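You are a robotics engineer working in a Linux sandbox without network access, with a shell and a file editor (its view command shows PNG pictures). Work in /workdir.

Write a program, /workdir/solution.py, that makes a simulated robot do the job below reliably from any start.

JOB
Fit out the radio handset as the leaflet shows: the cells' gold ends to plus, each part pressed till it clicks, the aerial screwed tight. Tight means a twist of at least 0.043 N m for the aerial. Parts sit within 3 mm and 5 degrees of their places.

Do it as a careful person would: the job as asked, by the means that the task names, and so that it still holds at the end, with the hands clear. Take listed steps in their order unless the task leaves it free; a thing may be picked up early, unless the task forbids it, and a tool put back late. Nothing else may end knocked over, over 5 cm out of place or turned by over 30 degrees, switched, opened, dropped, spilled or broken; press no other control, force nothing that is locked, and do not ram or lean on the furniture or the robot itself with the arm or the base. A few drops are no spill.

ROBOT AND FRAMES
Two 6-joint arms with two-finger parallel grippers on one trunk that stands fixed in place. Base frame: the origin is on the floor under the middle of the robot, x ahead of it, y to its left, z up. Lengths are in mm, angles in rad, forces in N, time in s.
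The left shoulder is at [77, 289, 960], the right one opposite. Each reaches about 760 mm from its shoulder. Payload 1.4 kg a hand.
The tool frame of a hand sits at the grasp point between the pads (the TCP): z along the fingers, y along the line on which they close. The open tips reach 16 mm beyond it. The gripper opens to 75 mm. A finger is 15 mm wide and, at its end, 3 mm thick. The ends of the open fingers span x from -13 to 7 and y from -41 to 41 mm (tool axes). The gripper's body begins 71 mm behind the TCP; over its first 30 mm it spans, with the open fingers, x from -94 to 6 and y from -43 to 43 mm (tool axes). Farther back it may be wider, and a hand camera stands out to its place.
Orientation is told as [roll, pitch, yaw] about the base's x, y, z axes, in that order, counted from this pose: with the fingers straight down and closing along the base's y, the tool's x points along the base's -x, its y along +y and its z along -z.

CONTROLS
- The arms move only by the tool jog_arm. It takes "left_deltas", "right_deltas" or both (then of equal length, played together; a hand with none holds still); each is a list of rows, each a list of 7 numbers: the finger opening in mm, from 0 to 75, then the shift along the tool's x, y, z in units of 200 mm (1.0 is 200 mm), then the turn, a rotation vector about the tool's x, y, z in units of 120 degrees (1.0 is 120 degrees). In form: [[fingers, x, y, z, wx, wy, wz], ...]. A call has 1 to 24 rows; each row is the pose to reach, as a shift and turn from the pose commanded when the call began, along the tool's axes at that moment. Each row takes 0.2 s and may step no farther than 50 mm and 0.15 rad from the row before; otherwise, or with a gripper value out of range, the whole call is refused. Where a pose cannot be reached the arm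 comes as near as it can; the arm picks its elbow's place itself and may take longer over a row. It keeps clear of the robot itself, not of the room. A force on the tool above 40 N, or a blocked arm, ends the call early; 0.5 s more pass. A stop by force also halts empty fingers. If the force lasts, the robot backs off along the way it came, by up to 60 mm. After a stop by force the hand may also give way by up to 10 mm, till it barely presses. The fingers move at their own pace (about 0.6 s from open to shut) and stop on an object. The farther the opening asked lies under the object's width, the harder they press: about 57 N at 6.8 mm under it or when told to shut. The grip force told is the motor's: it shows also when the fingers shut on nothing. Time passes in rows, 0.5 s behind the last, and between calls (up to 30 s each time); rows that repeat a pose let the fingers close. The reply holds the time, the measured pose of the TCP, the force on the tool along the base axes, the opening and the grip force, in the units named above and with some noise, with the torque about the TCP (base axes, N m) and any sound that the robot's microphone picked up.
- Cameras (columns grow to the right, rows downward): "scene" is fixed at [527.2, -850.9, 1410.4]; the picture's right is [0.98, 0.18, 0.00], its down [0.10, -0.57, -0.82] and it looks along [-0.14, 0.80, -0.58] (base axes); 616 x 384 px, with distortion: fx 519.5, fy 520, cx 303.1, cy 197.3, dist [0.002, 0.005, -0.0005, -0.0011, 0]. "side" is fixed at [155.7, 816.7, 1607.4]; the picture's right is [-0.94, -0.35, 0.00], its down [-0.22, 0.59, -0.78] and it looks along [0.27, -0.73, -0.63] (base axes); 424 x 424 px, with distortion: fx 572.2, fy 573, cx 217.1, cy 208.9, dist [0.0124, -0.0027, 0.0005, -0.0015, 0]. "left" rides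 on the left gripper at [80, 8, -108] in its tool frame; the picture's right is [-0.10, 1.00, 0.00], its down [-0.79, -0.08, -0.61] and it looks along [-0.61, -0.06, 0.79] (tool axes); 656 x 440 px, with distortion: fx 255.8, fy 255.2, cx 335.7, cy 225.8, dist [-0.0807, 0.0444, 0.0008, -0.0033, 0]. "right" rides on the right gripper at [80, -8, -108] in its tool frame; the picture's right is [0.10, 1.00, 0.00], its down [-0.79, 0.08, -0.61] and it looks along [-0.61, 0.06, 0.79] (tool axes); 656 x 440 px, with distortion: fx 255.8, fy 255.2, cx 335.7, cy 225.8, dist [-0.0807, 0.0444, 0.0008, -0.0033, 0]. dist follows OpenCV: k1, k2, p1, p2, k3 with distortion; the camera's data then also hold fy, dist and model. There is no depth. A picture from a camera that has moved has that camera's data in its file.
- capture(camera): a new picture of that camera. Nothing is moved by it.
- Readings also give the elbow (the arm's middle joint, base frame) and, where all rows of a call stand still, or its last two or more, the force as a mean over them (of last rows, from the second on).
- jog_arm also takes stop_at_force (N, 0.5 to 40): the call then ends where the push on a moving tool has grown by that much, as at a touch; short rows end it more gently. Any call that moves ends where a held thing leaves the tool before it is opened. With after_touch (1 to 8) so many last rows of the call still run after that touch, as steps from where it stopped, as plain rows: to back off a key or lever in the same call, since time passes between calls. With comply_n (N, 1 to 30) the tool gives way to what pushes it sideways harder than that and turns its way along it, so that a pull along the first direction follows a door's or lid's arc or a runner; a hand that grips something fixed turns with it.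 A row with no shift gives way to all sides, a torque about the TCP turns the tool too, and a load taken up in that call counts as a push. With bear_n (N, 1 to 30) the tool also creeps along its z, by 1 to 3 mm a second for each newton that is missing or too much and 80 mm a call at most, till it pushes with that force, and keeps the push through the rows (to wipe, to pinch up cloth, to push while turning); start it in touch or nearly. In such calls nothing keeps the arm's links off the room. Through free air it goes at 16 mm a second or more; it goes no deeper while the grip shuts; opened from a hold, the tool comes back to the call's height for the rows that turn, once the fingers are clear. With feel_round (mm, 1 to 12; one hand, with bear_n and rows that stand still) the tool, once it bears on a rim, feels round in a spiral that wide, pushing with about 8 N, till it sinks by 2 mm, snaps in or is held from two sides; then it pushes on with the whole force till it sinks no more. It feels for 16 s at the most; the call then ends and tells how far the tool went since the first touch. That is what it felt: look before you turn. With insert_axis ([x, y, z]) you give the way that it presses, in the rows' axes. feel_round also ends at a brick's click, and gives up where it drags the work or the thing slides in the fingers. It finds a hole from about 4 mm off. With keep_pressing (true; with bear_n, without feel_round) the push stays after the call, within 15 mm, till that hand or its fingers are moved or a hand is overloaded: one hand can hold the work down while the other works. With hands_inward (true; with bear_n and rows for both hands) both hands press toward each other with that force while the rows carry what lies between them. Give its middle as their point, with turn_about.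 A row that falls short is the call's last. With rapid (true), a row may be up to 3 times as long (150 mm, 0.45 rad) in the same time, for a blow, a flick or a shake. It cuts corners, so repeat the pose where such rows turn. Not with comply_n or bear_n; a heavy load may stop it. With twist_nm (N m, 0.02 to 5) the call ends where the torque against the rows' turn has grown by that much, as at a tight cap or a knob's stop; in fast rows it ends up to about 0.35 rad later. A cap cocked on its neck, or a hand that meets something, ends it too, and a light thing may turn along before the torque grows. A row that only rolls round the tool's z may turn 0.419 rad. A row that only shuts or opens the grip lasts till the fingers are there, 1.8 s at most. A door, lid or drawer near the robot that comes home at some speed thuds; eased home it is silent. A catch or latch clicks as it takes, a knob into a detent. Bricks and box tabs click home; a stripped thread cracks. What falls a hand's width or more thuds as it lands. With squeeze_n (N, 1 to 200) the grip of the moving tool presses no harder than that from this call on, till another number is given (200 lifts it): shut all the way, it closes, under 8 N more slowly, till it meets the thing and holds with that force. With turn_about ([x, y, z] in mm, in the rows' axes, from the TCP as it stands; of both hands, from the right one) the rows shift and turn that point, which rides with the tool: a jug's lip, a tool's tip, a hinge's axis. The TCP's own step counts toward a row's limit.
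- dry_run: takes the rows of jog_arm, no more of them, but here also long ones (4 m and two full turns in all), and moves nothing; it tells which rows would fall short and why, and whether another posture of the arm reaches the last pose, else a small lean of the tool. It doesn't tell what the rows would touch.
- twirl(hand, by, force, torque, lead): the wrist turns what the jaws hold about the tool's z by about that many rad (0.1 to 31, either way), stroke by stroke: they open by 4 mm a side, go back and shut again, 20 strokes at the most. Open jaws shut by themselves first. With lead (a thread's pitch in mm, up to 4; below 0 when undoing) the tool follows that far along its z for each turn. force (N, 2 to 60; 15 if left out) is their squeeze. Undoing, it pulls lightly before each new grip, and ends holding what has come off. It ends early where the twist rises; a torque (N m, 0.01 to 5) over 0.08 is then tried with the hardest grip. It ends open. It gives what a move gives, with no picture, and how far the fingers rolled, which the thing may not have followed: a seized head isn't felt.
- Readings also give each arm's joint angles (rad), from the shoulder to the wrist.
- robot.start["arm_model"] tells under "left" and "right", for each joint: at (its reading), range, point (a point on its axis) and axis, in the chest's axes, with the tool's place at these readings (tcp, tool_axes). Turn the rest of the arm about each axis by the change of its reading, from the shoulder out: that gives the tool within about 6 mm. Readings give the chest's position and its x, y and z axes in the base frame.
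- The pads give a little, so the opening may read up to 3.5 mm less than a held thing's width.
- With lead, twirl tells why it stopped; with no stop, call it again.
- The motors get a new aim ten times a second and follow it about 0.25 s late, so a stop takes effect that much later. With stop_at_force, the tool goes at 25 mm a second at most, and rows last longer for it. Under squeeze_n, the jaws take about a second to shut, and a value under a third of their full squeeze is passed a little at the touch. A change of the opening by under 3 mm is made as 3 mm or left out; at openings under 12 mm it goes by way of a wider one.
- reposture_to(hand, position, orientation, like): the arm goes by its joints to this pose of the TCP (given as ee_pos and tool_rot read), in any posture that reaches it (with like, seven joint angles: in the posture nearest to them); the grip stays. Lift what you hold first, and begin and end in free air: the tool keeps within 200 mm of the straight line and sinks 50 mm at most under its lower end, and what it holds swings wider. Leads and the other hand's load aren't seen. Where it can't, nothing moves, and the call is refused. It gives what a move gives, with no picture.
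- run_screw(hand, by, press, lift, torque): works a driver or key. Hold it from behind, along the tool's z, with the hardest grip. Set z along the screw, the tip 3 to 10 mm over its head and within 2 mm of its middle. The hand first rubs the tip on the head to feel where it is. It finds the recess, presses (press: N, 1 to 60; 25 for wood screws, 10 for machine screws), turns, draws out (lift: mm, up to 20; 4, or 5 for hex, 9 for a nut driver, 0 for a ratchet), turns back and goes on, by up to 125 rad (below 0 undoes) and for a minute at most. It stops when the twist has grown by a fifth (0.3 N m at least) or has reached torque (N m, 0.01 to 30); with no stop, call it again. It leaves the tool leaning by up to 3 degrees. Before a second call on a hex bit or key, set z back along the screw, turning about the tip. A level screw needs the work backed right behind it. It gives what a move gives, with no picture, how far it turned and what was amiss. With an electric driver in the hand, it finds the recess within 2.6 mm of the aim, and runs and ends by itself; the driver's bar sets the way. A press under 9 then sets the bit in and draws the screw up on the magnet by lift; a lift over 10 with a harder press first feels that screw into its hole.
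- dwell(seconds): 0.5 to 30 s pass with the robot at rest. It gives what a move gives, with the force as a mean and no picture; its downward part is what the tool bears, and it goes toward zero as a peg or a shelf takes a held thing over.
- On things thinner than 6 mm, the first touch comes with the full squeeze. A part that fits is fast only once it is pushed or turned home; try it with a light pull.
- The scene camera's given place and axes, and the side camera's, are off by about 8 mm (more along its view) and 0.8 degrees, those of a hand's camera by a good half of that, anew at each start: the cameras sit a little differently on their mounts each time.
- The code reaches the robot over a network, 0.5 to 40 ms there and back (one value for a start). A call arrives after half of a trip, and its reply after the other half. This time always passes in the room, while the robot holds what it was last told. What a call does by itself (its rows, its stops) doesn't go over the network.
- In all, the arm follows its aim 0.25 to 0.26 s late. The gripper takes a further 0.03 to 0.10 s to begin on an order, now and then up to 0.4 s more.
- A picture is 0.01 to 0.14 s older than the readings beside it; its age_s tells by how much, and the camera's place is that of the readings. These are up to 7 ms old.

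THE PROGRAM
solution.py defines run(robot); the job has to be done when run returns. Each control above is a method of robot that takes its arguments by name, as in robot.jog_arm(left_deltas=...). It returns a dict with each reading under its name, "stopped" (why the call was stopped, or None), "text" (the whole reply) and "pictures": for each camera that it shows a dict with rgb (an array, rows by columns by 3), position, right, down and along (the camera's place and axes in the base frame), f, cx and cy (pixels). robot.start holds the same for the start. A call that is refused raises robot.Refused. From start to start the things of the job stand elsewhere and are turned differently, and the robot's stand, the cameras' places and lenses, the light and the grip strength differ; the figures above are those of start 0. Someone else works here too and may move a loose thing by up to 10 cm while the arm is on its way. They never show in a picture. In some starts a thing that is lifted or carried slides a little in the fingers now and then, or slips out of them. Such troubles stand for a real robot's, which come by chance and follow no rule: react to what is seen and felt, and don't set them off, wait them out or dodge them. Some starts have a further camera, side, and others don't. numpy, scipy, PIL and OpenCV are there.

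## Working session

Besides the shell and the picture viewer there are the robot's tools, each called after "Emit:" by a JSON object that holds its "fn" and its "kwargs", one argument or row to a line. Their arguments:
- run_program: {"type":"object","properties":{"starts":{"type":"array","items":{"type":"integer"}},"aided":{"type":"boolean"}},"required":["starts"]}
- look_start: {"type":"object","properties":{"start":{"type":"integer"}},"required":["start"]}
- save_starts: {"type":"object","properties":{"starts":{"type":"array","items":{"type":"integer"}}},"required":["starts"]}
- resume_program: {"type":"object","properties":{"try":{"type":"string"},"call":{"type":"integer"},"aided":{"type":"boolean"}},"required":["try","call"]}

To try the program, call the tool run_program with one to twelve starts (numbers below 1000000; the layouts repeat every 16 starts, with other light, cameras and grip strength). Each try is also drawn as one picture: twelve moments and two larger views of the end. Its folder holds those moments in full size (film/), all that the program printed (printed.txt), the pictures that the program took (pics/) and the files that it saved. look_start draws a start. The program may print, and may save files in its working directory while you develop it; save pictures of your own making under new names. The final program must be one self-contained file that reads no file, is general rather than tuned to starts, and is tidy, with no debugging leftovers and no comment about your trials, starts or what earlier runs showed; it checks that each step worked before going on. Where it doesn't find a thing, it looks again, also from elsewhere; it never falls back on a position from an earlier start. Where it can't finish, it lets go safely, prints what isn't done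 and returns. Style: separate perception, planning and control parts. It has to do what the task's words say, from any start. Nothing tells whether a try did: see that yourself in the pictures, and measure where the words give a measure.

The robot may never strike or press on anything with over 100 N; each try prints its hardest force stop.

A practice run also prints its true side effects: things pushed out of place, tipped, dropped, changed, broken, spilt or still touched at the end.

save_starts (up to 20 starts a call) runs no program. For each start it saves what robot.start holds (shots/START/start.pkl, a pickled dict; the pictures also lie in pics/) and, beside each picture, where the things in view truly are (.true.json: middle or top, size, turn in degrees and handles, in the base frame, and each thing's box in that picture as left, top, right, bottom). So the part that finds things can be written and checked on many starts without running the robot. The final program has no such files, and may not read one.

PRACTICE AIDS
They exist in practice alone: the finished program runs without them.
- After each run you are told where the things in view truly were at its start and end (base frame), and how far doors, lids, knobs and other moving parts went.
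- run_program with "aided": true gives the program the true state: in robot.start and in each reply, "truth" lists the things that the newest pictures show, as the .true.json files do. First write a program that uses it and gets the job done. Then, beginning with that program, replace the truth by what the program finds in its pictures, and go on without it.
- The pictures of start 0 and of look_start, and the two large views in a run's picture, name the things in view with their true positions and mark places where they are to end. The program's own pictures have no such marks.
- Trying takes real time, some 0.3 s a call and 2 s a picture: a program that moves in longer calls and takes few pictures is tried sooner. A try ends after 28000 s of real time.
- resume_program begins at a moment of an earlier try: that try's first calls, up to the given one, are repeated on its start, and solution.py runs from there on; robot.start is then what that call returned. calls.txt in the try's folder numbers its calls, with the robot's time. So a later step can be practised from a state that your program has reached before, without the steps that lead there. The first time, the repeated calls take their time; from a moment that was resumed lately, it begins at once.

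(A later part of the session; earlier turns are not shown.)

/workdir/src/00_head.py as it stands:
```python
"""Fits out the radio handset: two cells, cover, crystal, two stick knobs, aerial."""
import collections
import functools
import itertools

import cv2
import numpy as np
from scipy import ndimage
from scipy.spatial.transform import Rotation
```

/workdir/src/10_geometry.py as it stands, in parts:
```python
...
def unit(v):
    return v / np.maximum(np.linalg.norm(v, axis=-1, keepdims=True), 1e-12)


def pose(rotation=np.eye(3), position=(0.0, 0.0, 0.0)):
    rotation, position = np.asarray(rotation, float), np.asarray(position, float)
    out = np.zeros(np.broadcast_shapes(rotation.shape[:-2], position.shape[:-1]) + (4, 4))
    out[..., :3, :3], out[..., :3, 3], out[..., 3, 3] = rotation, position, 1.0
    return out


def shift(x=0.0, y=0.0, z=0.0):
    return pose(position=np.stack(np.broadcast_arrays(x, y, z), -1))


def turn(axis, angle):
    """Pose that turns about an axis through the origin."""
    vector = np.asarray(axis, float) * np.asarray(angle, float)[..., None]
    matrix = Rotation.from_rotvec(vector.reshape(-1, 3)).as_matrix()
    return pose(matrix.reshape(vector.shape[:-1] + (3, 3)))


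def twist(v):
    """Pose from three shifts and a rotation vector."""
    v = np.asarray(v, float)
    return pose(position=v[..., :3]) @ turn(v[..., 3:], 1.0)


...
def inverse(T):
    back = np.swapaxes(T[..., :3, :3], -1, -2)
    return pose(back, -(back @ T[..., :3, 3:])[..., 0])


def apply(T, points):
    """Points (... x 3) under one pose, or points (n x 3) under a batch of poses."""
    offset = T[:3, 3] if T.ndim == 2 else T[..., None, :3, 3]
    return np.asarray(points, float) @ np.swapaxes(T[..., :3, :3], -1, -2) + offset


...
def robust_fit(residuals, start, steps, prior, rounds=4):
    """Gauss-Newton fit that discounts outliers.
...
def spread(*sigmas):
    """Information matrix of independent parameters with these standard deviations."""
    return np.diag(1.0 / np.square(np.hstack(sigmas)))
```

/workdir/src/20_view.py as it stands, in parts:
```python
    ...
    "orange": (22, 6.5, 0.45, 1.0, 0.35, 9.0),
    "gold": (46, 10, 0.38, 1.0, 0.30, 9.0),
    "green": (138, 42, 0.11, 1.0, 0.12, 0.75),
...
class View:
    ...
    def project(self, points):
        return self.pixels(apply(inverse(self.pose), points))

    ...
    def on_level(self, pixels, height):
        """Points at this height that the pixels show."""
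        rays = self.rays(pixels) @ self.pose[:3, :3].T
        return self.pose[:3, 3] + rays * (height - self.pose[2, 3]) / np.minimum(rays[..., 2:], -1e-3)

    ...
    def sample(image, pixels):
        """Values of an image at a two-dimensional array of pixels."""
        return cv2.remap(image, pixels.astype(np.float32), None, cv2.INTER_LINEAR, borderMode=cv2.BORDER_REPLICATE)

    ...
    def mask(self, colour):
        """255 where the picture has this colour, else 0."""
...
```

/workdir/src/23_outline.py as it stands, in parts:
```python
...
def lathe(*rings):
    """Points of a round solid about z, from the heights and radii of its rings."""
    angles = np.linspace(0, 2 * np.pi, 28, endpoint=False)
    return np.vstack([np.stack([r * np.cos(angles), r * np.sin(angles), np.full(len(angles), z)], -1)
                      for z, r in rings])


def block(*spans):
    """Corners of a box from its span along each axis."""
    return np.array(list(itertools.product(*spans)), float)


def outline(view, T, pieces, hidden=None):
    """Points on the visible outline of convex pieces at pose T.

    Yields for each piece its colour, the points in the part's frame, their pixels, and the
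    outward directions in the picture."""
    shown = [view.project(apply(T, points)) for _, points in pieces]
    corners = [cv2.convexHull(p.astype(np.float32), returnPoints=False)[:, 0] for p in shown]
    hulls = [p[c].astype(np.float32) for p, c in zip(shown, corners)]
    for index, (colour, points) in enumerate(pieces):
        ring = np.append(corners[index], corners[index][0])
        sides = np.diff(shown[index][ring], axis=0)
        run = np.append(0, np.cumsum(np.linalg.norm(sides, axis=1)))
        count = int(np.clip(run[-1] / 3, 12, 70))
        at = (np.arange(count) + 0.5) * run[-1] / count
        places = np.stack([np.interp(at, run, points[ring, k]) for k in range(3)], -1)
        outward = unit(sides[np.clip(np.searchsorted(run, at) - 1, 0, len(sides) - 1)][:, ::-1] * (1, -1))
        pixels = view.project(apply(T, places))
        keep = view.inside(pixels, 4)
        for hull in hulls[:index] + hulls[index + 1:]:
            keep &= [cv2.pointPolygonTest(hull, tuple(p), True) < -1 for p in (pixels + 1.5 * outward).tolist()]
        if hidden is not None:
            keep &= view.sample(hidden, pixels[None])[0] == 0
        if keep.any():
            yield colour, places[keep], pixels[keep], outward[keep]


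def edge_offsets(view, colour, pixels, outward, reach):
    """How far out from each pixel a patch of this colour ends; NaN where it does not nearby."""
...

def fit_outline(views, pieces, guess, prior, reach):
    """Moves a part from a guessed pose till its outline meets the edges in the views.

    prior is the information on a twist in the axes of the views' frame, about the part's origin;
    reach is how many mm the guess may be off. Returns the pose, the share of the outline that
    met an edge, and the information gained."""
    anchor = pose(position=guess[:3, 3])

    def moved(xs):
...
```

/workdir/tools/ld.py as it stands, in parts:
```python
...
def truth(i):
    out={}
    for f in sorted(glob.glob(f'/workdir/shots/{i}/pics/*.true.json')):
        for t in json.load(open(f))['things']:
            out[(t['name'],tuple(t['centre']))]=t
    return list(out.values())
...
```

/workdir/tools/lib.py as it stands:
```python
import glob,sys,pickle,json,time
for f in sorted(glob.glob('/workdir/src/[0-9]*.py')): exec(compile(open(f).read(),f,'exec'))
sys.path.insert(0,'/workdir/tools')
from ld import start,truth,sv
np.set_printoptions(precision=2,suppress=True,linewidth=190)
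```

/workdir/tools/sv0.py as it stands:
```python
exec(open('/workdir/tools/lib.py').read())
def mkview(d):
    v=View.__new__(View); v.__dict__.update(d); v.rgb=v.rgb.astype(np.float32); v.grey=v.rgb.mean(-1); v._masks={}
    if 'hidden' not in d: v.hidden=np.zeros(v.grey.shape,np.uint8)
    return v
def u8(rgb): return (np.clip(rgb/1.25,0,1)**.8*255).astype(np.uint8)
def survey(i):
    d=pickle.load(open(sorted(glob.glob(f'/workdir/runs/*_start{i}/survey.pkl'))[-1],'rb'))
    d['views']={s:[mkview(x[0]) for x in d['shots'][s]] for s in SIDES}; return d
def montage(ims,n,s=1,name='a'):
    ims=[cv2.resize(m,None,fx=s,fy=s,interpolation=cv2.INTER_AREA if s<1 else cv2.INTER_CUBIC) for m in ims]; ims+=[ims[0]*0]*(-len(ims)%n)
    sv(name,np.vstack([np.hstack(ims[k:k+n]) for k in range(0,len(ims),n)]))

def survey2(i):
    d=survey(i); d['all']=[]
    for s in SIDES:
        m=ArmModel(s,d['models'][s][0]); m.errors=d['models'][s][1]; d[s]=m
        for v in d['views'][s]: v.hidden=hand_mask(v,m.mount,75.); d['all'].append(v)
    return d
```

View /workdir/tmp/a.png

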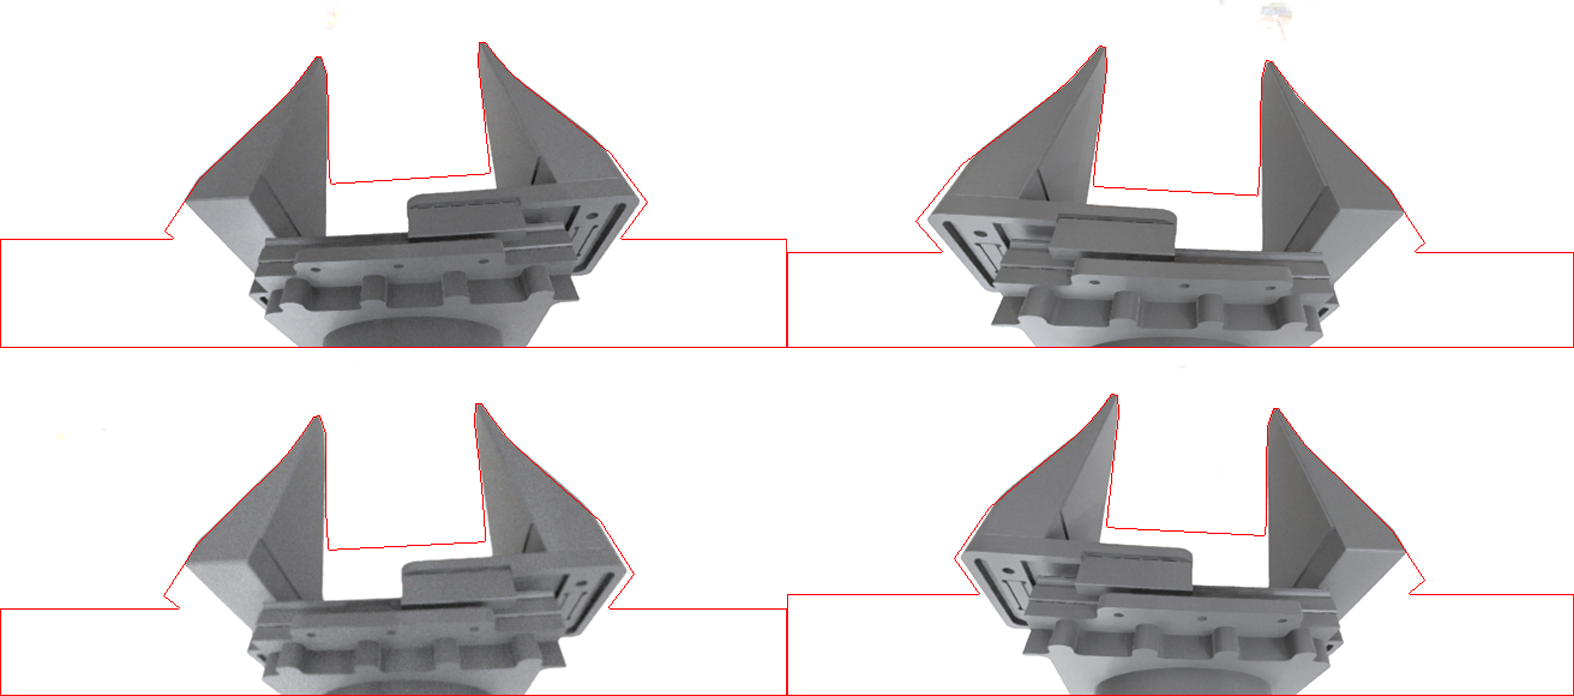

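```bash
cd /workdir && python3 - <<'E'
import re
s=open('src/20_view.py').read()
s=s.replace('''    "gold": (46''','''    "wood": (31, 6, 0.28, 0.60, 0.45, 9.0),
    "gold": (46''')
open('src/20_view.py','w').write(s)
E
cat > src/26_parts.py <<'E'
# ======================================================================================
# Perception: the loose parts. A part's frame lies at its middle, turned like the handset's
# when the part is in its seat.
# ======================================================================================

class Kind:
    """A sort of thing: its convex, coloured pieces and the ways it can rest on a level top."""

    def __init__(self, name, pieces, rests, axis=None):
        self.name, self.pieces, self.axis = name, pieces, axis
        self.points = np.vstack([points for _, points in pieces])
        self.half = np.abs(self.points).max(0)
        self.rests = [shift(z=-apply(T, self.points)[:, 2].min()) @ T for T in rests]

    def foot(self, T):
        return apply(T, self.points)[..., 2].min(-1)


def lying(points):
    return points[:, [2, 0, 1]]


def knob(colour):
    return Kind(colour + " knob", [(colour, lathe((-10.1, 7.2), (9.0, 7.2))),
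                                   (colour, lathe((4.9, 8.75), (9.3, 8.75), (10.1, 7.95)))],
                [np.eye(4), turn(X, np.pi), turn(X, np.pi / 2 - 0.1)], Z)


CELL = Kind("cell", [("green", lying(lathe((-24.5, 7), (8, 7)))), ("gold", lying(lathe((8, 7), (24.5, 7))))],
            [np.eye(4)], X)
COVER = Kind("cover", [("black", block((-32.4, 32.4), (-26.9, 26.9), (-11.25, 11.25)))], [np.eye(4)])
CRYSTAL = Kind("crystal", [("orange", block((-8, 8), (-4, 4), (-12, 12)))],
               [turn(X, np.pi / 2), np.eye(4), turn(Y, np.pi / 2)])
RED_KNOB, BLUE_KNOB = knob("red"), knob("blue")
AERIAL = Kind("aerial", [("black", lathe((-50, 7.25), (-23.8, 7.25), (-20.5, 3.5))),
                         ("black", lathe((44.3, 3.3), (49, 3.3), (50, 2.3)))],
              [np.eye(4), turn(X, np.pi / 2 + 0.055)], Z)
HOLDER = Kind("holder", [("wood", block((-38, 38), (-75, 75), (-4, 4)))], [np.eye(4)])


def showing(view, colour, points):
    """For each point 1 where the view shows this colour, 0 where another, NaN where nothing."""
    pixels = view.project(points).reshape(-1, 2)
    inside = view.inside(pixels)
    columns, rows = np.int32(np.where(inside[:, None], pixels + 0.5, 0)).T
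    seen = inside & (view.hidden[rows, columns] == 0)
    return np.where(seen, view.mask(colour)[rows, columns] / 255, np.nan).reshape(points.shape[:-1])


def mean_seen(values, axis):
    """Mean of the values that are not NaN, taken lower where they are few."""
    return np.nansum(values, axis) / (np.isfinite(values).sum(axis) + 0.3)


def blob_spots(views, kind, table):
    """Places where the views agree on a patch as coloured and as large as the kind's first piece."""
    colour, points = kind.pieces[0]
    sizes = np.sort(np.ptp(points, axis=0))
    least, most = 0.3 * sizes[0] * sizes[1], 2.6 * sizes[1] * sizes[2]
    heights, tracks = table + np.arange(2.0, 70.0, 3.0), []
    for view in views:
        _, _, stats, middles = cv2.connectedComponentsWithStats(view.mask(colour) & ~view.hidden)
        areas, middles = stats[1:, 4][stats[1:, 4] > 15], middles[1:][stats[1:, 4] > 15]
        if len(areas):
            track = np.stack([view.on_level(middles, height) for height in heights], 1)
            local = apply(inverse(view.pose), track[:, 3])
            areas = areas * local[:, 2] ** 3 / np.linalg.norm(local, axis=1) / view.focal.prod()
            tracks += list(track[(areas > least) & (areas < most) & (np.linalg.norm(local, axis=1) < 700)])
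    if not tracks:
        return []
    tracks = np.array(tracks)
    agreed = mean_seen(np.array([showing(view, colour, tracks) for view in views]), 0)
    weights = (agreed >= agreed.max(1, keepdims=True) - 0.03) * np.exp(-(heights - table) / 30)
    places = (tracks * weights[..., None]).sum(1) / weights.sum(1, keepdims=True)
    places, spots = places[agreed.max(1) > 0.55], []
    while len(places):
        near = np.linalg.norm(places[:, None] - places, axis=-1) < 6 + 0.25 * sizes[2]
        group = near[near.sum(1).argmax()]
        spots.append(np.median(places[group], 0))
        places = places[~group]
    return spots


def clear_views(views, kind, T, count=8):
    """The nearest views in which most of a thing at pose T would show."""
    points = apply(T, kind.points)
    views = [view for view in views if np.isfinite(showing(view, kind.pieces[0][0], points)).mean() > 0.6]
    return sorted(views, key=lambda view: np.linalg.norm(view.pose[:3, 3] - T[:3, 3]))[:count]


def filling(views, kind, poses):
    """How well the kind's colours fill its shape at each of these poses."""
    shares = []
    for colour, points in kind.pieces:
        points = points[::max(1, len(points) // 12)]
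        inner = np.vstack([points.mean(0) + share * (points - points.mean(0)) for share in (0.4, 0.8)])
        shares.append(mean_seen(np.array([showing(view, colour, apply(poses, inner)) for view in views]), (0, 2)))
    return np.mean(shares, 0)


def settled(kind, T, levels):
    """The nearest pose in which the thing rests on one of these levels, if there is one nearby."""
    for rest, level in itertools.product(kind.rests, levels):
        up, wanted = T[2, :3], rest[2, :3]
        if kind.axis is None:
            wanted = np.abs(wanted) * np.where(up < 0, -1, 1)
        else:
            along = wanted @ kind.axis
            wanted = along * kind.axis + np.sqrt(max(1 - along ** 2, 0)) * unit(up - (up @ kind.axis) * kind.axis)
        if up @ wanted > np.cos(0.13) and abs(T[2, 3] - level - rest[2, 3]) < 4:
            level_pose = T @ turn(np.cross(wanted, up), 1.0)
            level_pose[2, 3] = level + rest[2, 3]
            return level_pose
    return None


def refine_part(views, kind, guess, levels, reach=6.0):
    """Fits a part that lies about at the guessed pose. Returns its pose and how well it matched."""
    views = clear_views(views, kind, guess)
    if not views:
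        return guess, 0.0
    T, met, _ = fit_outline(views, kind.pieces, guess, spread([reach, reach, 2.0], [0.05, 0.05, 0.3]), reach)
    level_pose = settled(kind, T, levels)
    if level_pose is not None:
        T, met, _ = fit_outline(views, kind.pieces, level_pose, spread([3, 3, 0.3], [0.003, 0.003, 0.1]), 3.0)
    return T, met * min(1.0, filling(views, kind, T[None])[0] / 0.75)


def find_parts(views, kind, levels, least=0.45):
    """Poses of all things of a kind in the views, the best match first; levels start with the table's."""
    found = []
    for spot in blob_spots(views, kind, levels[0]):
        turns = turn(Z, np.linspace(0, 2 * np.pi, 36, endpoint=False))
        poses = np.concatenate([turns @ pose(rest[:3, :3]) for rest in kind.rests])
        poses = pose(position=spot) @ poses @ pose(position=-kind.pieces[0][1].mean(0))
        feet, near = kind.foot(poses), clear_views(views, kind, pose(position=spot))
        poses = np.concatenate([poses[feet > levels[0]]] + [(shift(z=level - feet) @ poses)[np.abs(level - feet) < 9]
                                                           for level in levels])
        if near and len(poses):
            fills = filling(near, kind, poses)
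            fits, best = [], fills.max()
            while len(fits) < 3 and fills.max() > max(0.5, best - 0.12):
                guess = poses[fills.argmax()]
                fits.append(refine_part(views, kind, guess, levels))
                fills[np.abs(np.abs(poses[:, 2] @ np.eye(4)[:, :3]) - np.abs(guess[2, :3])).max(1) < 0.3] = 0
            if fits:
                found.append(max(fits, key=lambda fit: fit[1]))
    kept = []
    for T, met in sorted(found, key=lambda fit: -fit[1]):
        if met > least and all(np.linalg.norm((T - other)[:3, 3]) > 12 for other, _ in kept):
            kept.append((T, met))
    return kept


E
cat > tools/pf0.py <<'E'
exec(open('/workdir/tools/sv0.py').read())
NAMES={'green cell':CELL,'cell cover':COVER,'crystal':CRYSTAL,'red stick knob':RED_KNOB,'blue stick knob':BLUE_KNOB,'aerial':AERIAL,'cell holder':HOLDER}
def tmap(i,H):
    TT=truth(i); h=[t for t in TT if 'handset' in t['name']][0]
    return TT,H@inverse(shift(h['centre'][0],h['centre'][1],740)@turn(Z,np.radians(h['yaw'])))
if __name__=='__main__':
  for i in map(int,sys.argv[1:]):
    d=survey2(i); H=d['H']; TT,M=tmap(i,H); t0=time.time(); out=[]
    for n,k in NAMES.items():
        f=find_parts(d['all'],k,[H[2,3],H[2,3]+8],.3); tr=[apply(M,t['centre']) for t in TT if t['name']==n]
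        s=''
        for T,met in f:
            e=min([T[:3,3]-p for p in tr],key=np.linalg.norm) if tr else np.zeros(3)
            s+=' %.2f'%met+(' e%.1f'%np.linalg.norm(e[:2])+'/%.1f'%e[2] if np.linalg.norm(e)<15 else ' FALSE')
        out.append(k.name[:4]+s)
    print(i,'%.0fs'%(time.time()-t0),' | '.join(out),flush=True)
E
(python3 tools/pf0.py 0 1 2 3 4 5 6 7 > tmp/o1 2>&1 &  python3 tools/pf0.py 8 9 10 11 12 13 14 15 > tmp/o2 2>&1; wait); cat tmp/o1 tmp/o2
```

```text
0 5s cell 0.73 e0.9/-0.3 0.70 e1.6/0.1 | cove 0.88 e0.9/-1.7 0.35 FALSE | crys 0.84 e0.2/-0.1 | red  1.00 e0.8/-0.2 0.47 FALSE 0.46 FALSE 0.45 FALSE 0.40 FALSE | blue 0.95 e1.7/-0.9 | aeri 0.65 e1.3/-0.1 0.49 FALSE 0.42 FALSE | hold 0.49 e0.0/0.0
1 6s cell 0.63 e3.6/-0.8 0.53 e1.7/1.3 | cove 0.71 e0.4/-0.3 | crys 0.80 e0.9/-1.0 | red  0.93 e0.2/-1.1 0.46 FALSE 0.39 FALSE | blue 1.00 e0.5/-0.4 | aeri 0.44 e0.9/-1.4 0.39 FALSE 0.38 FALSE 0.38 FALSE 0.37 FALSE | hold 0.66 e0.0/0.0
2 5s cell 0.84 e2.4/-0.1 0.74 e2.3/0.1 | cove 0.94 e1.4/-0.5 0.32 FALSE | crys 0.88 e1.4/-0.5 | red  0.72 e1.2/-0.8 0.52 FALSE 0.51 FALSE 0.49 FALSE 0.44 FALSE 0.43 FALSE | blue 0.98 e1.0/-0.4 | aeri 0.53 FALSE 0.46 FALSE 0.42 e0.7/-0.4 0.40 FALSE 0.38 FALSE 0.37 FALSE 0.34 FALSE 0.33 FALSE 0.31 FALSE | hold 0.83 e0.8/-6.7
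3 5s cell 0.79 e2.4/-4.7 0.59 e0.5/-1.3 | cove 0.83 e1.9/0.1 | crys 0.82 e1.2/0.1 | red  0.79 e1.1/-0.5 0.39 FALSE 0.37 FALSE 0.33 FALSE | blue 0.93 e0.8/-0.0 | aeri 0.53 e0.7/-1.0 0.37 FALSE 0.37 FALSE | hold 0.83 e0.5/-4.7
4 5s cell 0.74 e0.8/-0.9 0.71 e0.5/-0.9 | cove 0.92 e1.3/0.1 | crys 0.85 e0.4/0.0 | red  0.97 e0.6/-0.5 0.41 FALSE 0.36 FALSE 0.34 FALSE | blue 0.86 e1.4/-0.2 | aeri 0.50 e1.9/-1.0 0.37 FALSE 0.35 FALSE | hold 0.73 e1.6/-7.4 0.37 FALSE
5 4s cell 0.73 e0.6/-0.8 0.70 e2.1/-0.6 | cove 0.87 e2.1/-1.2 0.36 FALSE 0.36 FALSE | crys 0.85 e1.8/1.1 | red  0.79 e1.7/-1.0 0.47 FALSE 0.40 FALSE 0.39 FALSE 0.30 FALSE | blue 0.82 e1.9/-1.2 | aeri 0.52 e0.8/-0.6 0.44 FALSE 0.42 FALSE 0.32 FALSE 0.31 FALSE | hold 0.67 e1.4/-6.4 0.43 FALSE
6 6s cell 0.68 e0.9/-1.4 0.58 e1.1/-0.8 | cove 0.86 e0.9/-1.5 0.40 FALSE 0.34 FALSE | crys 0.77 e1.6/0.5 | red  0.96 e0.5/0.1 0.42 FALSE 0.39 FALSE 0.37 FALSE | blue 0.89 e1.1/-0.8 | aeri 0.63 e0.5/-1.1 0.40 FALSE 0.37 FALSE 0.36 FALSE 0.30 FALSE | hold 0.86 e0.5/-6.5
7 5s cell 0.72 e1.0/-0.9 0.54 e2.9/-1.7 | cove 0.76 e1.1/-2.2 0.35 FALSE | crys 0.81 e2.1/-2.3 | red  0.76 e2.2/0.5 0.49 FALSE 0.41 FALSE 0.39 FALSE | blue 0.90 e1.5/-0.0 | aeri 0.70 e2.6/-1.1 0.52 FALSE 0.35 FALSE 0.35 FALSE 0.33 FALSE 0.31 FALSE | hold 0.86 e0.0/0.0
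8 6s cell 0.81 e1.7/-1.6 0.63 e0.5/-1.5 | cove 0.74 e0.8/-0.9 0.34 FALSE 0.33 FALSE | crys 0.81 e1.0/-1.0 | red  0.53 e0.7/-0.4 0.41 FALSE 0.40 FALSE 0.35 FALSE | blue 0.83 e0.9/-1.7 | aeri 0.54 e0.8/-0.6 0.46 FALSE 0.31 FALSE 0.31 FALSE 0.31 FALSE | hold 0.61 e0.9/-5.2
9 5s cell 0.61 e1.0/-0.8 0.55 e3.2/-1.3 | cove 0.77 e1.1/-0.1 | crys 0.62 e2.6/3.5 | red  0.79 e1.8/1.1 0.35 FALSE 0.32 FALSE 0.31 FALSE | blue 0.72 e1.0/0.2 | aeri 0.39 e1.6/-0.3 0.30 FALSE | hold 0.65 e0.0/0.0
10 5s cell 0.69 e0.1/-2.1 0.57 e0.8/-2.3 | cove 0.53 e2.5/-3.0 0.36 FALSE 0.34 FALSE | crys 0.63 e1.7/0.6 | red  0.49 e2.2/1.4 0.46 FALSE 0.41 FALSE 0.37 FALSE 0.32 FALSE | blue 0.41 e2.1/-0.5 | aeri 0.49 FALSE 0.48 e1.3/-1.4 0.39 FALSE 0.38 FALSE 0.33 FALSE | hold 0.51 FALSE
11 5s cell 0.78 e5.2/-6.3 0.71 e1.7/-0.4 | cove 0.80 e1.4/-1.2 | crys 0.78 e1.2/-0.3 | red  0.84 e1.4/-0.4 0.31 FALSE | blue 0.74 e1.2/-0.5 | aeri 0.36 FALSE 0.30 FALSE | hold 0.82 e0.8/-6.4
12 3s cell 0.78 e2.6/-5.7 0.51 e1.3/-1.4 | cove 0.91 e3.3/-5.8 | crys 0.64 e1.8/-1.6 | red  0.64 e0.6/-0.2 | blue 0.62 e0.6/-1.3 | aeri 0.44 e1.4/-0.4 0.39 FALSE 0.31 FALSE | hold 0.71 e0.4/-5.1
13 5s cell 0.87 e0.4/0.5 0.81 e1.8/-2.2 | cove 0.78 e1.0/-1.6 | crys 0.84 e0.7/0.2 | red  0.95 e0.8/-1.6 0.40 FALSE 0.35 FALSE 0.32 FALSE | blue 0.92 e0.5/-0.4 | aeri 0.64 e0.8/-1.0 0.44 FALSE 0.40 FALSE 0.38 FALSE 0.34 FALSE 0.33 FALSE | hold 0.91 e0.0/0.0
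14 7s cell 0.67 e1.4/-1.4 0.55 e1.3/-1.5 | cove 0.66 e1.2/-0.8 | crys 0.80 e1.7/0.8 | red  0.80 e0.4/0.6 0.43 FALSE 0.36 FALSE 0.35 FALSE | blue 0.62 e1.0/0.5 | aeri 0.40 FALSE 0.33 e0.3/-1.7 0.33 FALSE 0.31 FALSE | hold 0.65 e1.1/-7.1 0.33 FALSE
15 5s cell 0.75 e1.2/-1.8 0.68 e1.5/-1.7 | cove 0.78 e1.4/-2.1 | crys 0.60 e2.2/0.3 | red  0.59 e0.9/-0.8 0.37 FALSE 0.33 FALSE 0.32 FALSE | blue 0.72 e1.0/0.6 | aeri 0.42 e0.9/-0.4 0.34 FALSE 0.31 FALSE | hold 0.78 e0.0/0.0 0.49 e0.0/0.0
```

```bash
cd /workdir && python3 - <<'E'
s=open('src/23_outline.py').read()
a=s.index('def fit_outline')
s=s[:a]+'''def fit_outline(views, pieces, guess, prior, reach, slack=0.01):
    """Moves a part from a guessed pose till its outline meets the edges in the views.

    prior is the information on a twist in the axes of the views' frame, about the part's origin;
    reach is how many mm the guess may be off, slack by how many the views may disagree. Returns
    the pose, the share of the outline that met an edge, and the information gained."""
    anchor = pose(position=guess[:3, 3])
    zooms = [view.focal[0] / np.linalg.norm(view.pose[:3, 3] - guess[:3, 3]) for view in views]
    prior = linalg.block_diag(prior, spread(slack * np.repeat(zooms, 2)))

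    def moved(xs):
        return anchor @ twist(xs[..., :6]) @ inverse(anchor) @ guess

    x = np.zeros(len(prior))
    for millimetres in (reach, reach / 2, 1.5, 1.0):
        edges, sought = [], 0
        for index, (view, zoom) in enumerate(zip(views, zooms)):
            own = slice(6 + 2 * index, 8 + 2 * index)
            for colour, places, pixels, outward in outline(view, moved(x), pieces):
                pixels = pixels + x[own]
                offsets = edge_offsets(view, colour, pixels, outward, np.ceil(max(2.0, millimetres * zoom)))
                good = ~np.isnan(offsets)
                edges.append((view, own, places[good], (pixels + offsets[:, None] * outward)[good], outward[good]))
                sought += len(good)
        if sum(len(edge[2]) for edge in edges) < 8:
            return guess, 0.0, np.zeros((6, 6))

        def residuals(xs):
            poses = moved(xs)
            return np.hstack([((view.project(apply(poses, places)) + xs[:, None, own] - pixels) * outward).sum(-1)
                              for view, own, places, pixels, outward in edges]) / 0.5

        steps = [0.01] * 3 + [1e-4] * 3 + [0.01] * (len(x) - 6)
        x, information, errors = robust_fit(residuals, x, steps, prior, rounds=3)
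    return moved(x), (np.abs(errors) < 2.5).sum() / sought, information[:6, :6]


'''
s=s.replace('def outline(view, T, pieces, hidden=None):','def outline(view, T, pieces):').replace('''        if hidden is not None:
            keep &= view.sample(hidden, pixels[None])[0] == 0
''','''        keep &= view.sample(view.hidden, pixels[None])[0] == 0
''')
open('src/23_outline.py','w').write(s)
s=open('src/00_head.py').read().replace('from scipy import ndimage','from scipy import linalg, ndimage'); open('src/00_head.py','w').write(s)
s=open('src/26_parts.py').read()
s=s.replace("[0.05, 0.05, 0.3]), reach)","[0.05, 0.05, 0.3]), reach, 1.0)").replace("[0.003, 0.003, 0.1]), 3.0)","[0.003, 0.003, 0.1]), 3.0, 1.0)")
open('src/26_parts.py','w').write(s)
E
cat >> tools/sv0.py <<'E'
def crop(v,T,pcs,size=150):
    c=v.project(apply(T,np.vstack([p for _,p in pcs]))); m=((c.min(0)+c.max(0))/2); h=np.ptp(c,axis=0).max()/2+8; z=size/(2*h)
    M=np.array([[z,0,-(m[0]-h)*z],[0,z,-(m[1]-h)*z]]); im=cv2.warpAffine(u8(v.rgb),M,(size,size),flags=cv2.INTER_CUBIC)
    for col,pl,px,o in outline(v,T,pcs):
        e=edge_offsets(v,col,px,o,3)
        for p,k in zip(px,e): cv2.circle(im,tuple((M@np.r_[p,1]).round().astype(int).tolist()),1,(0,255,0) if abs(k)<1.3 else (255,0,255) if k!=k else (255,255,0),-1)
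    return im
E
(python3 tools/pf0.py 0 1 2 3 4 5 6 7 > tmp/o1 2>&1 &  python3 tools/pf0.py 8 9 10 11 12 13 14 15 > tmp/o2 2>&1; wait); cat tmp/o1 tmp/o2
cat > tools/v1.py <<'E'
exec(open('/workdir/tools/pf0.py').read().split("if __name__")[0])
ims=[]
for i,k,n in ((2,AERIAL,3),(11,AERIAL,1),(14,AERIAL,2),(2,RED_KNOB,3)):
  d=survey2(i); H=d['H']
  for T,met in find_parts(d['all'],k,[H[2,3],H[2,3]+8],.3)[:n]:
    r=[crop(v,T,k.pieces) for v in clear_views(d['all'],k,T)]; ims+=r+[r[0]*0]*(8-len(r))
montage(ims,8)
E
python3 tools/v1.py
```

```text
0 5s cell 0.77 e1.5/-0.2 0.76 e0.7/-0.2 | cove 0.94 e0.8/-1.4 0.45 FALSE 0.33 FALSE 0.33 FALSE | crys 0.96 e0.5/-0.2 | red  1.00 e0.8/0.0 0.54 FALSE 0.48 FALSE 0.47 FALSE 0.44 FALSE 0.40 FALSE | blue 0.99 e1.9/-0.2 | aeri 0.67 e1.4/-0.2 0.52 FALSE 0.51 FALSE 0.34 FALSE 0.32 FALSE | hold 0.55 e0.0/0.0
1 7s cell 0.90 e3.1/-0.6 0.78 e0.9/-0.7 | cove 0.60 e3.9/7.1 0.36 FALSE 0.34 FALSE 0.32 FALSE | crys 0.98 e0.5/-0.2 | red  1.00 e0.5/-0.3 0.54 FALSE 0.46 FALSE 0.39 FALSE 0.38 FALSE 0.35 FALSE 0.33 FALSE | blue 1.00 e0.5/-0.0 | aeri 0.55 e1.2/-0.4 0.48 FALSE 0.46 FALSE 0.39 FALSE 0.37 FALSE 0.36 FALSE 0.34 FALSE 0.32 FALSE 0.32 FALSE | hold 0.77 e0.0/0.0
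2 5s cell 0.88 e2.5/-0.5 0.83 e1.8/-0.3 | cove 0.99 e0.9/-1.3 0.43 FALSE 0.42 FALSE | crys 0.96 e1.5/-0.2 | red  0.79 e1.6/0.0 0.52 FALSE 0.50 FALSE 0.49 FALSE 0.49 FALSE 0.46 FALSE | blue 0.99 e1.2/0.2 | aeri 0.56 FALSE 0.47 FALSE 0.46 FALSE 0.40 e0.6/-0.3 0.40 FALSE 0.40 FALSE 0.40 FALSE 0.37 FALSE 0.37 FALSE 0.36 FALSE | hold 0.85 e0.6/-6.2
3 5s cell 0.88 e2.3/-4.1 0.80 e1.2/-0.4 | cove 1.00 e1.6/-1.5 0.44 FALSE 0.32 FALSE 0.31 FALSE | crys 0.96 e0.8/-0.0 | red  1.00 e1.6/-0.2 0.54 FALSE 0.43 FALSE 0.40 FALSE 0.33 FALSE | blue 1.00 e1.0/-0.1 | aeri 0.58 e0.4/-0.1 0.48 FALSE 0.41 FALSE 0.40 FALSE 0.39 FALSE 0.39 FALSE 0.35 FALSE 0.32 FALSE 0.32 FALSE | hold 0.93 e0.1/-5.7
4 5s cell 0.88 e1.0/-0.7 0.86 e0.7/-0.2 | cove 0.99 e1.3/-0.5 0.40 FALSE 0.35 FALSE 0.34 FALSE 0.33 FALSE | crys 0.92 e0.8/-0.4 | red  1.00 e0.6/0.0 0.56 FALSE 0.47 FALSE 0.44 FALSE 0.43 FALSE 0.36 FALSE | blue 1.00 e1.3/0.0 | aeri 0.58 e1.1/-0.1 0.46 FALSE 0.45 FALSE 0.35 FALSE 0.33 FALSE 0.30 FALSE | hold 0.86 e2.2/-6.7
5 4s cell 0.85 e0.6/-0.5 0.83 e1.9/-0.4 | cove 0.93 e1.8/-0.6 0.44 FALSE 0.42 FALSE 0.36 FALSE 0.33 FALSE 0.32 FALSE | crys 0.96 e2.1/-0.1 | red  1.00 e1.9/-0.0 0.62 FALSE 0.48 FALSE 0.44 FALSE 0.34 FALSE | blue 0.98 e1.7/-0.2 | aeri 0.64 e1.0/0.1 0.47 FALSE 0.45 FALSE 0.44 FALSE 0.38 FALSE 0.36 FALSE 0.33 FALSE 0.31 FALSE 0.31 FALSE 0.30 FALSE | hold 0.82 e1.2/-6.2 0.45 FALSE
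6 6s cell 0.77 e0.6/-0.7 0.61 e1.2/-0.4 | cove 0.92 e1.0/-1.3 0.39 FALSE 0.35 FALSE | crys 0.96 e1.9/-0.0 | red  1.00 e0.5/0.1 0.48 FALSE 0.43 FALSE 0.41 FALSE | blue 0.98 e1.3/-0.4 | aeri 0.65 e0.9/-0.3 0.50 FALSE 0.48 FALSE 0.39 FALSE 0.30 FALSE 0.30 FALSE 0.30 FALSE 0.30 FALSE | hold 0.91 e0.4/-5.7
7 6s cell 0.81 e1.6/-0.7 0.63 e2.6/-0.5 | cove 0.83 e0.8/-1.3 0.41 FALSE 0.37 FALSE 0.31 FALSE | crys 0.95 e2.4/-0.7 | red  0.83 e1.9/0.2 0.50 FALSE 0.47 FALSE 0.43 FALSE | blue 0.97 e1.4/0.0 | aeri 0.77 e2.1/-0.1 0.54 FALSE 0.41 FALSE 0.38 FALSE 0.38 FALSE 0.35 FALSE 0.34 FALSE 0.34 FALSE 0.33 FALSE 0.32 FALSE 0.31 FALSE 0.31 FALSE 0.30 FALSE | hold 0.93 e0.0/0.0
8 6s cell 0.89 e1.2/-0.6 0.77 e1.1/-0.7 | cove 0.80 e1.1/-0.7 0.37 FALSE 0.36 FALSE 0.35 FALSE | crys 0.97 e0.8/-0.5 | red  0.72 e0.5/-0.1 0.45 FALSE 0.41 FALSE 0.34 FALSE | blue 0.91 e0.7/-0.3 | aeri 0.63 e1.0/-0.3 0.52 FALSE 0.38 FALSE 0.36 FALSE 0.35 FALSE 0.33 FALSE 0.32 FALSE 0.32 FALSE 0.31 FALSE 0.30 FALSE | hold 0.76 e2.5/-8.1
9 5s cell 0.89 e3.1/-0.2 0.83 e1.4/-0.2 | cove 0.98 e2.6/-1.2 0.36 FALSE | crys 0.86 e0.4/0.6 | red  0.87 e2.0/0.1 0.46 FALSE 0.42 FALSE 0.34 FALSE | blue 0.91 e0.9/0.3 | aeri 0.53 e1.3/0.3 0.47 FALSE 0.44 FALSE 0.34 FALSE 0.34 FALSE 0.34 FALSE 0.33 FALSE 0.32 FALSE | hold 0.90 e0.0/0.0
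10 5s cell 0.80 e1.6/-0.5 0.69 e1.5/-0.5 | cove 0.83 e2.6/-1.0 0.50 FALSE 0.49 FALSE | crys 0.97 e0.9/-0.2 | red  0.75 e2.0/0.3 0.54 FALSE 0.49 FALSE 0.48 FALSE 0.44 FALSE | blue 0.73 e3.0/0.1 | aeri 0.57 FALSE 0.55 e0.7/-0.3 0.49 FALSE 0.42 FALSE 0.42 FALSE 0.35 FALSE 0.33 FALSE 0.32 FALSE 0.31 FALSE 0.30 FALSE | hold 0.55 FALSE
11 6s cell 0.89 e2.3/-0.5 0.83 e4.6/-5.2 | cove 0.98 e1.8/-2.0 0.38 FALSE | crys 0.97 e1.4/-0.4 | red  0.99 e1.9/-0.1 0.54 FALSE 0.33 FALSE | blue 0.98 e1.6/0.3 | aeri 0.48 FALSE 0.46 FALSE 0.45 FALSE 0.36 FALSE 0.35 FALSE 0.32 FALSE 0.30 FALSE | hold 0.91 e1.4/-6.0
12 4s cell 0.90 e2.1/-4.8 0.84 e0.5/-0.8 | cove 0.97 e1.2/-2.2 0.36 FALSE 0.31 FALSE | crys 0.91 e2.0/-0.4 | red  0.90 e0.1/-0.1 | blue 0.89 e0.1/-0.5 | aeri 0.63 e0.0/-0.3 0.44 FALSE 0.33 FALSE 0.32 FALSE | hold 0.79 e0.5/-5.8
13 5s cell 0.93 e1.0/-0.2 0.82 e2.1/-0.4 | cove 0.88 e0.6/-1.2 | crys 0.96 e0.5/-0.0 | red  1.00 e0.6/-0.3 0.45 FALSE 0.42 FALSE 0.36 FALSE | blue 1.00 e0.3/0.2 | aeri 0.67 e0.6/-0.4 0.46 FALSE 0.46 FALSE 0.42 FALSE 0.38 FALSE 0.38 FALSE 0.35 FALSE 0.33 FALSE 0.32 FALSE 0.31 FALSE 0.31 FALSE | hold 0.93 e0.0/0.0
14 7s cell 0.83 e1.8/-0.2 0.72 e1.2/-0.5 | cove 0.89 e0.6/-1.4 0.33 FALSE | crys 0.92 e0.8/-0.0 | red  0.99 e2.1/-0.1 0.57 FALSE 0.50 FALSE 0.42 FALSE 0.38 FALSE | blue 0.98 e0.5/0.4 | aeri 0.46 FALSE 0.46 e0.4/-0.6 0.45 FALSE 0.40 FALSE 0.36 FALSE 0.32 FALSE 0.31 FALSE | hold 0.87 e0.9/-6.0
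15 5s cell 0.90 e0.7/-4.0 0.79 e1.4/-0.6 | cove 0.98 e2.3/-1.8 0.34 FALSE 0.33 FALSE 0.33 FALSE 0.31 FALSE 0.31 FALSE 0.30 FALSE | crys 0.95 e1.7/-0.4 | red  1.00 e0.9/0.1 0.49 FALSE 0.46 FALSE 0.46 FALSE 0.46 FALSE 0.37 FALSE | blue 0.99 e0.7/0.1 | aeri 0.59 e0.9/-0.2 0.45 FALSE 0.36 FALSE 0.36 FALSE 0.36 FALSE 0.33 FALSE 0.32 FALSE | hold 0.88 e0.0/0.0 0.52 e0.0/0.0
```

View /workdir/tmp/a.png

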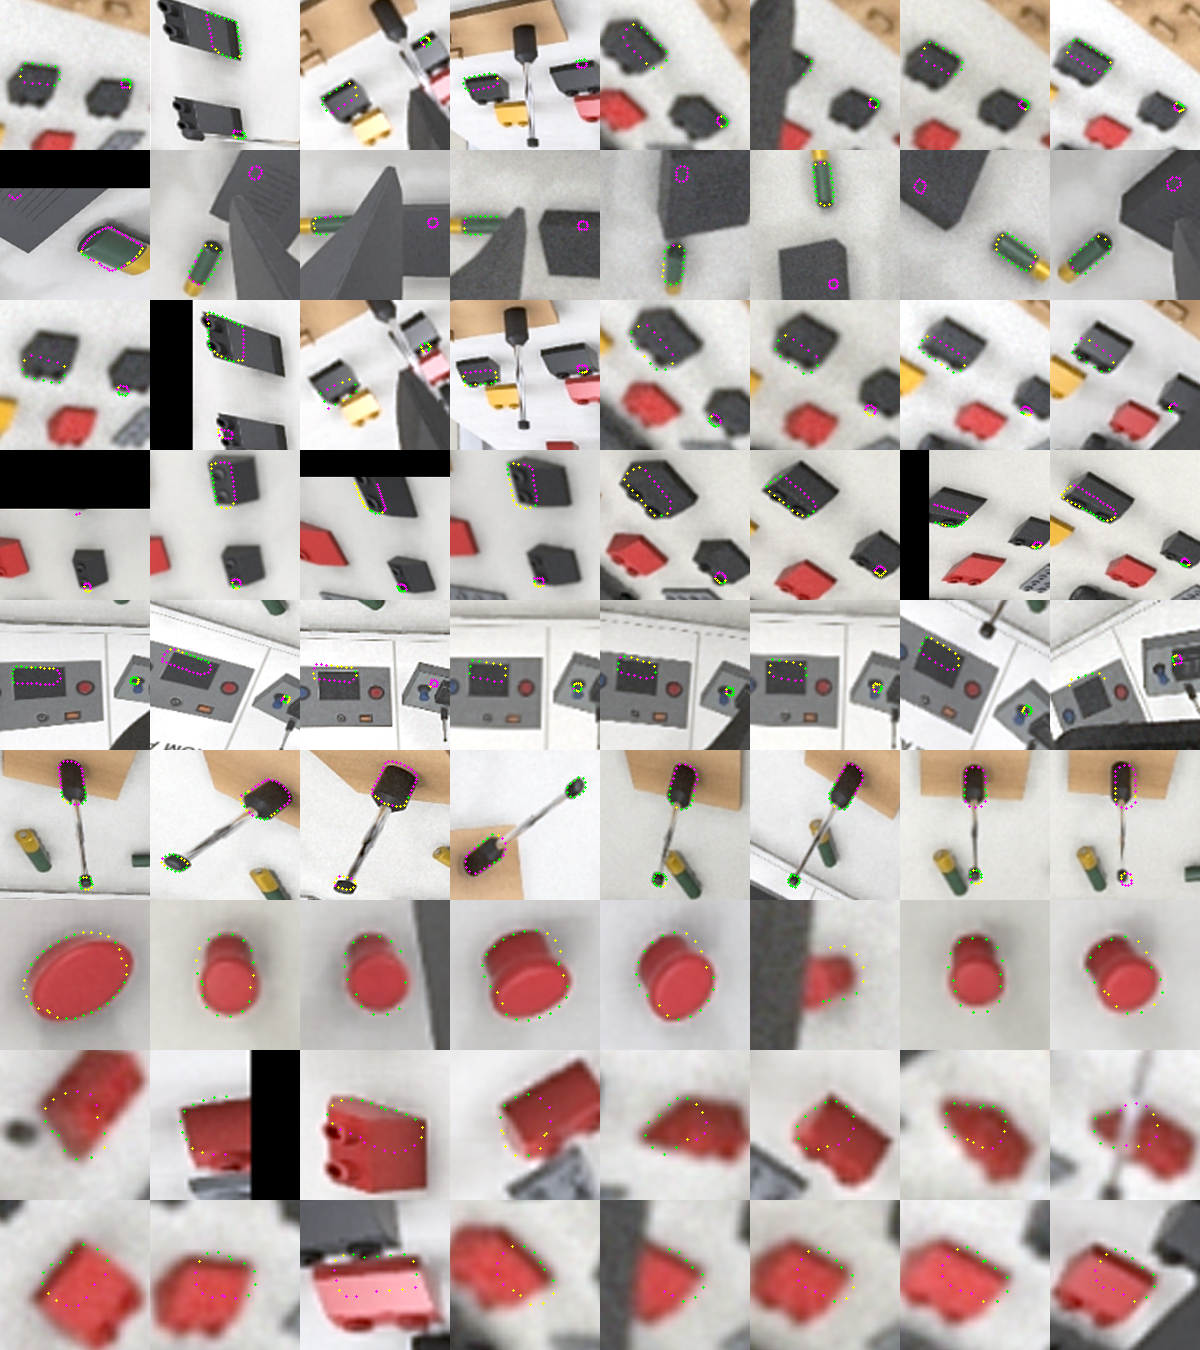

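```bash
cd /workdir && python3 - <<'E'
s=open('src/23_outline.py').read()
s=s.replace('''    return moved(x), (np.abs(errors) < 2.5).sum() / sought, information[:6, :6]
''','''    match = ((np.abs(errors) < 2.5).sum() - spilt) / sought
    return moved(x), match, information[:6, :6]
''').replace("edges, sought = [], 0","edges, sought, spilt = [], 0, 0").replace('''                sought += len(good)
''','''                sought += len(good)
                spilt += (view.sample(view.mask(colour), (pixels + 3 * outward)[None])[0][~good] > 127).sum()
''').replace("the pose, the share of the outline that met an edge, and the information gained.",
"the pose, the share of the outline that met an edge less the share that lies within a larger\n    patch, and the information gained.")
open('src/23_outline.py','w').write(s)
s=open('src/20_view.py').read()
s=s.replace('''    "pale"''','''    "dark": (0, 180, 0.0, 1.0, 0.0, 0.50),
    "pale"''')
open('src/20_view.py','w').write(s)
s=open('src/26_parts.py').read()
s=s.replace('[("black", lathe((-50','[("dark", lathe((-50').replace('("black", lathe((44.3','("dark", lathe((44.3')
s=s.replace("return np.mean(shares, 0)","return 0.5 * (np.mean(shares, 0) + np.min(shares, 0))")
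open('src/26_parts.py','w').write(s)
E
(python3 tools/pf0.py 0 1 2 3 4 5 6 7 > tmp/o1 2>&1 &  python3 tools/pf0.py 8 9 10 11 12 13 14 15 > tmp/o2 2>&1; wait); cat tmp/o1 tmp/o2
```

```text
0 6s cell 0.73 e0.7/-0.2 0.69 e1.5/-0.2 | cove 0.89 e0.8/-1.4 | crys 0.96 e0.5/-0.2 | red  1.00 e0.8/0.0 | blue 0.99 e1.9/-0.2 | aeri 0.89 e1.4/-0.1 | hold 0.43 e0.0/0.0
1 7s cell 0.90 e3.1/-0.6 0.78 e0.9/-0.7 | cove 0.50 e3.9/7.1 0.32 FALSE | crys 0.98 e0.5/-0.2 | red  0.77 e0.5/-0.1 | blue 1.00 e0.5/-0.0 | aeri 0.94 e1.2/-0.5 | hold 0.77 e0.0/0.0
2 5s cell 0.88 e2.5/-0.5 0.76 e1.8/-0.3 | cove 0.99 e0.9/-1.3 0.38 FALSE | crys 0.96 e1.5/-0.2 | red  0.78 e1.6/0.0 | blue 0.99 e1.2/0.2 | aeri 0.59 e0.5/-0.3 | hold 0.85 e0.6/-6.2
3 6s cell 0.89 e2.3/-4.0 0.72 e1.2/-0.4 | cove 1.00 e1.6/-1.5 0.37 FALSE | crys 0.96 e0.8/-0.0 | red  1.00 e1.6/-0.2 | blue 1.00 e1.0/-0.1 | aeri 0.90 e0.0/-0.3 | hold 0.93 e0.1/-5.7
4 6s cell 0.88 e1.0/-0.7 0.86 e0.7/-0.2 | cove 0.99 e1.3/-0.5 0.31 FALSE | crys 0.92 e0.8/-0.4 | red  1.00 e0.6/0.0 | blue 1.00 e1.3/0.0 | aeri | hold 0.85 e2.2/-6.7
5 5s cell 0.85 e0.6/-0.5 0.83 e1.9/-0.4 | cove 0.92 e1.8/-0.6 | crys 0.96 e2.1/-0.1 | red  1.00 e1.9/-0.0 0.32 FALSE | blue 0.98 e1.7/-0.2 | aeri 0.94 e1.1/0.2 | hold 0.82 e1.2/-6.2 0.36 FALSE
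6 6s cell 0.73 e0.6/-0.7 0.53 e1.2/-0.4 | cove 0.91 e1.0/-1.3 0.32 FALSE | crys 0.96 e1.9/-0.0 | red  1.00 e0.5/0.1 | blue 0.98 e1.3/-0.4 | aeri 0.93 e0.9/-0.3 | hold 0.91 e0.4/-5.7
7 6s cell 0.81 e1.6/-0.7 0.56 e2.6/-0.5 | cove 0.70 e0.8/-1.3 | crys 0.95 e2.4/-0.7 | red  0.83 e1.9/0.2 | blue 0.97 e1.4/0.0 | aeri 0.95 e2.1/-0.2 | hold 0.93 e0.0/0.0
8 8s cell 0.89 e1.2/-0.6 0.77 e1.1/-0.7 | cove 0.64 e1.1/-0.7 | crys 0.97 e0.8/-0.5 | red  0.69 e0.5/-0.1 | blue 0.91 e0.7/-0.3 | aeri 0.92 e1.2/-0.1 | hold 0.76 e2.5/-8.1
9 5s cell 0.89 e3.1/-0.2 0.83 e1.4/-0.2 | cove 0.98 e2.6/-1.2 | crys 0.81 e0.4/0.6 | red  0.84 e2.0/0.1 | blue 0.89 e0.9/0.3 | aeri 0.31 FALSE | hold 0.90 e0.0/0.0
10 7s cell 0.80 e1.6/-0.5 0.69 e1.5/-0.5 | cove 0.72 e2.6/-1.0 0.43 FALSE | crys 0.97 e0.9/-0.2 | red  0.73 e2.0/0.3 | blue 0.71 e3.0/0.1 | aeri 0.96 e0.8/-0.2 | hold 0.44 FALSE
11 7s cell 0.89 e2.3/-0.5 0.78 e4.6/-5.2 | cove 0.98 e1.8/-2.0 | crys 0.97 e1.4/-0.4 | red  0.99 e1.9/-0.1 | blue 0.98 e1.6/0.3 | aeri 0.76 e2.7/-0.4 0.32 FALSE | hold 0.91 e1.4/-6.0
12 4s cell 0.90 e2.1/-4.8 0.75 e0.5/-0.8 | cove 0.94 e1.2/-2.2 0.31 FALSE | crys 0.91 e2.0/-0.4 | red  0.90 e0.1/-0.1 | blue 0.86 e0.1/-0.5 | aeri 0.86 e0.1/-0.2 | hold 0.79 e0.5/-5.8
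13 6s cell 0.93 e1.0/-0.2 0.82 e2.1/-0.4 | cove 0.77 e0.6/-1.2 | crys 0.96 e0.5/-0.0 | red  1.00 e0.6/-0.3 | blue 1.00 e0.3/0.2 | aeri 0.94 e0.7/-0.4 | hold 0.93 e0.0/0.0
14 7s cell 0.83 e1.8/-0.2 0.72 e1.2/-0.5 | cove 0.81 e0.6/-1.4 | crys 0.92 e0.8/-0.0 | red  0.99 e2.1/-0.1 | blue 0.98 e0.5/0.4 | aeri 0.94 e0.4/-0.7 | hold 0.87 e0.9/-6.0
15 6s cell 0.90 e0.7/-4.0 0.77 e1.4/-0.6 | cove 0.98 e2.3/-1.8 | crys 0.95 e1.7/-0.4 | red  1.00 e0.9/0.1 0.34 FALSE | blue 0.99 e0.7/0.1 | aeri 0.89 e0.5/-0.2 | hold 0.87 e0.0/0.0 0.40 e0.0/0.0
```

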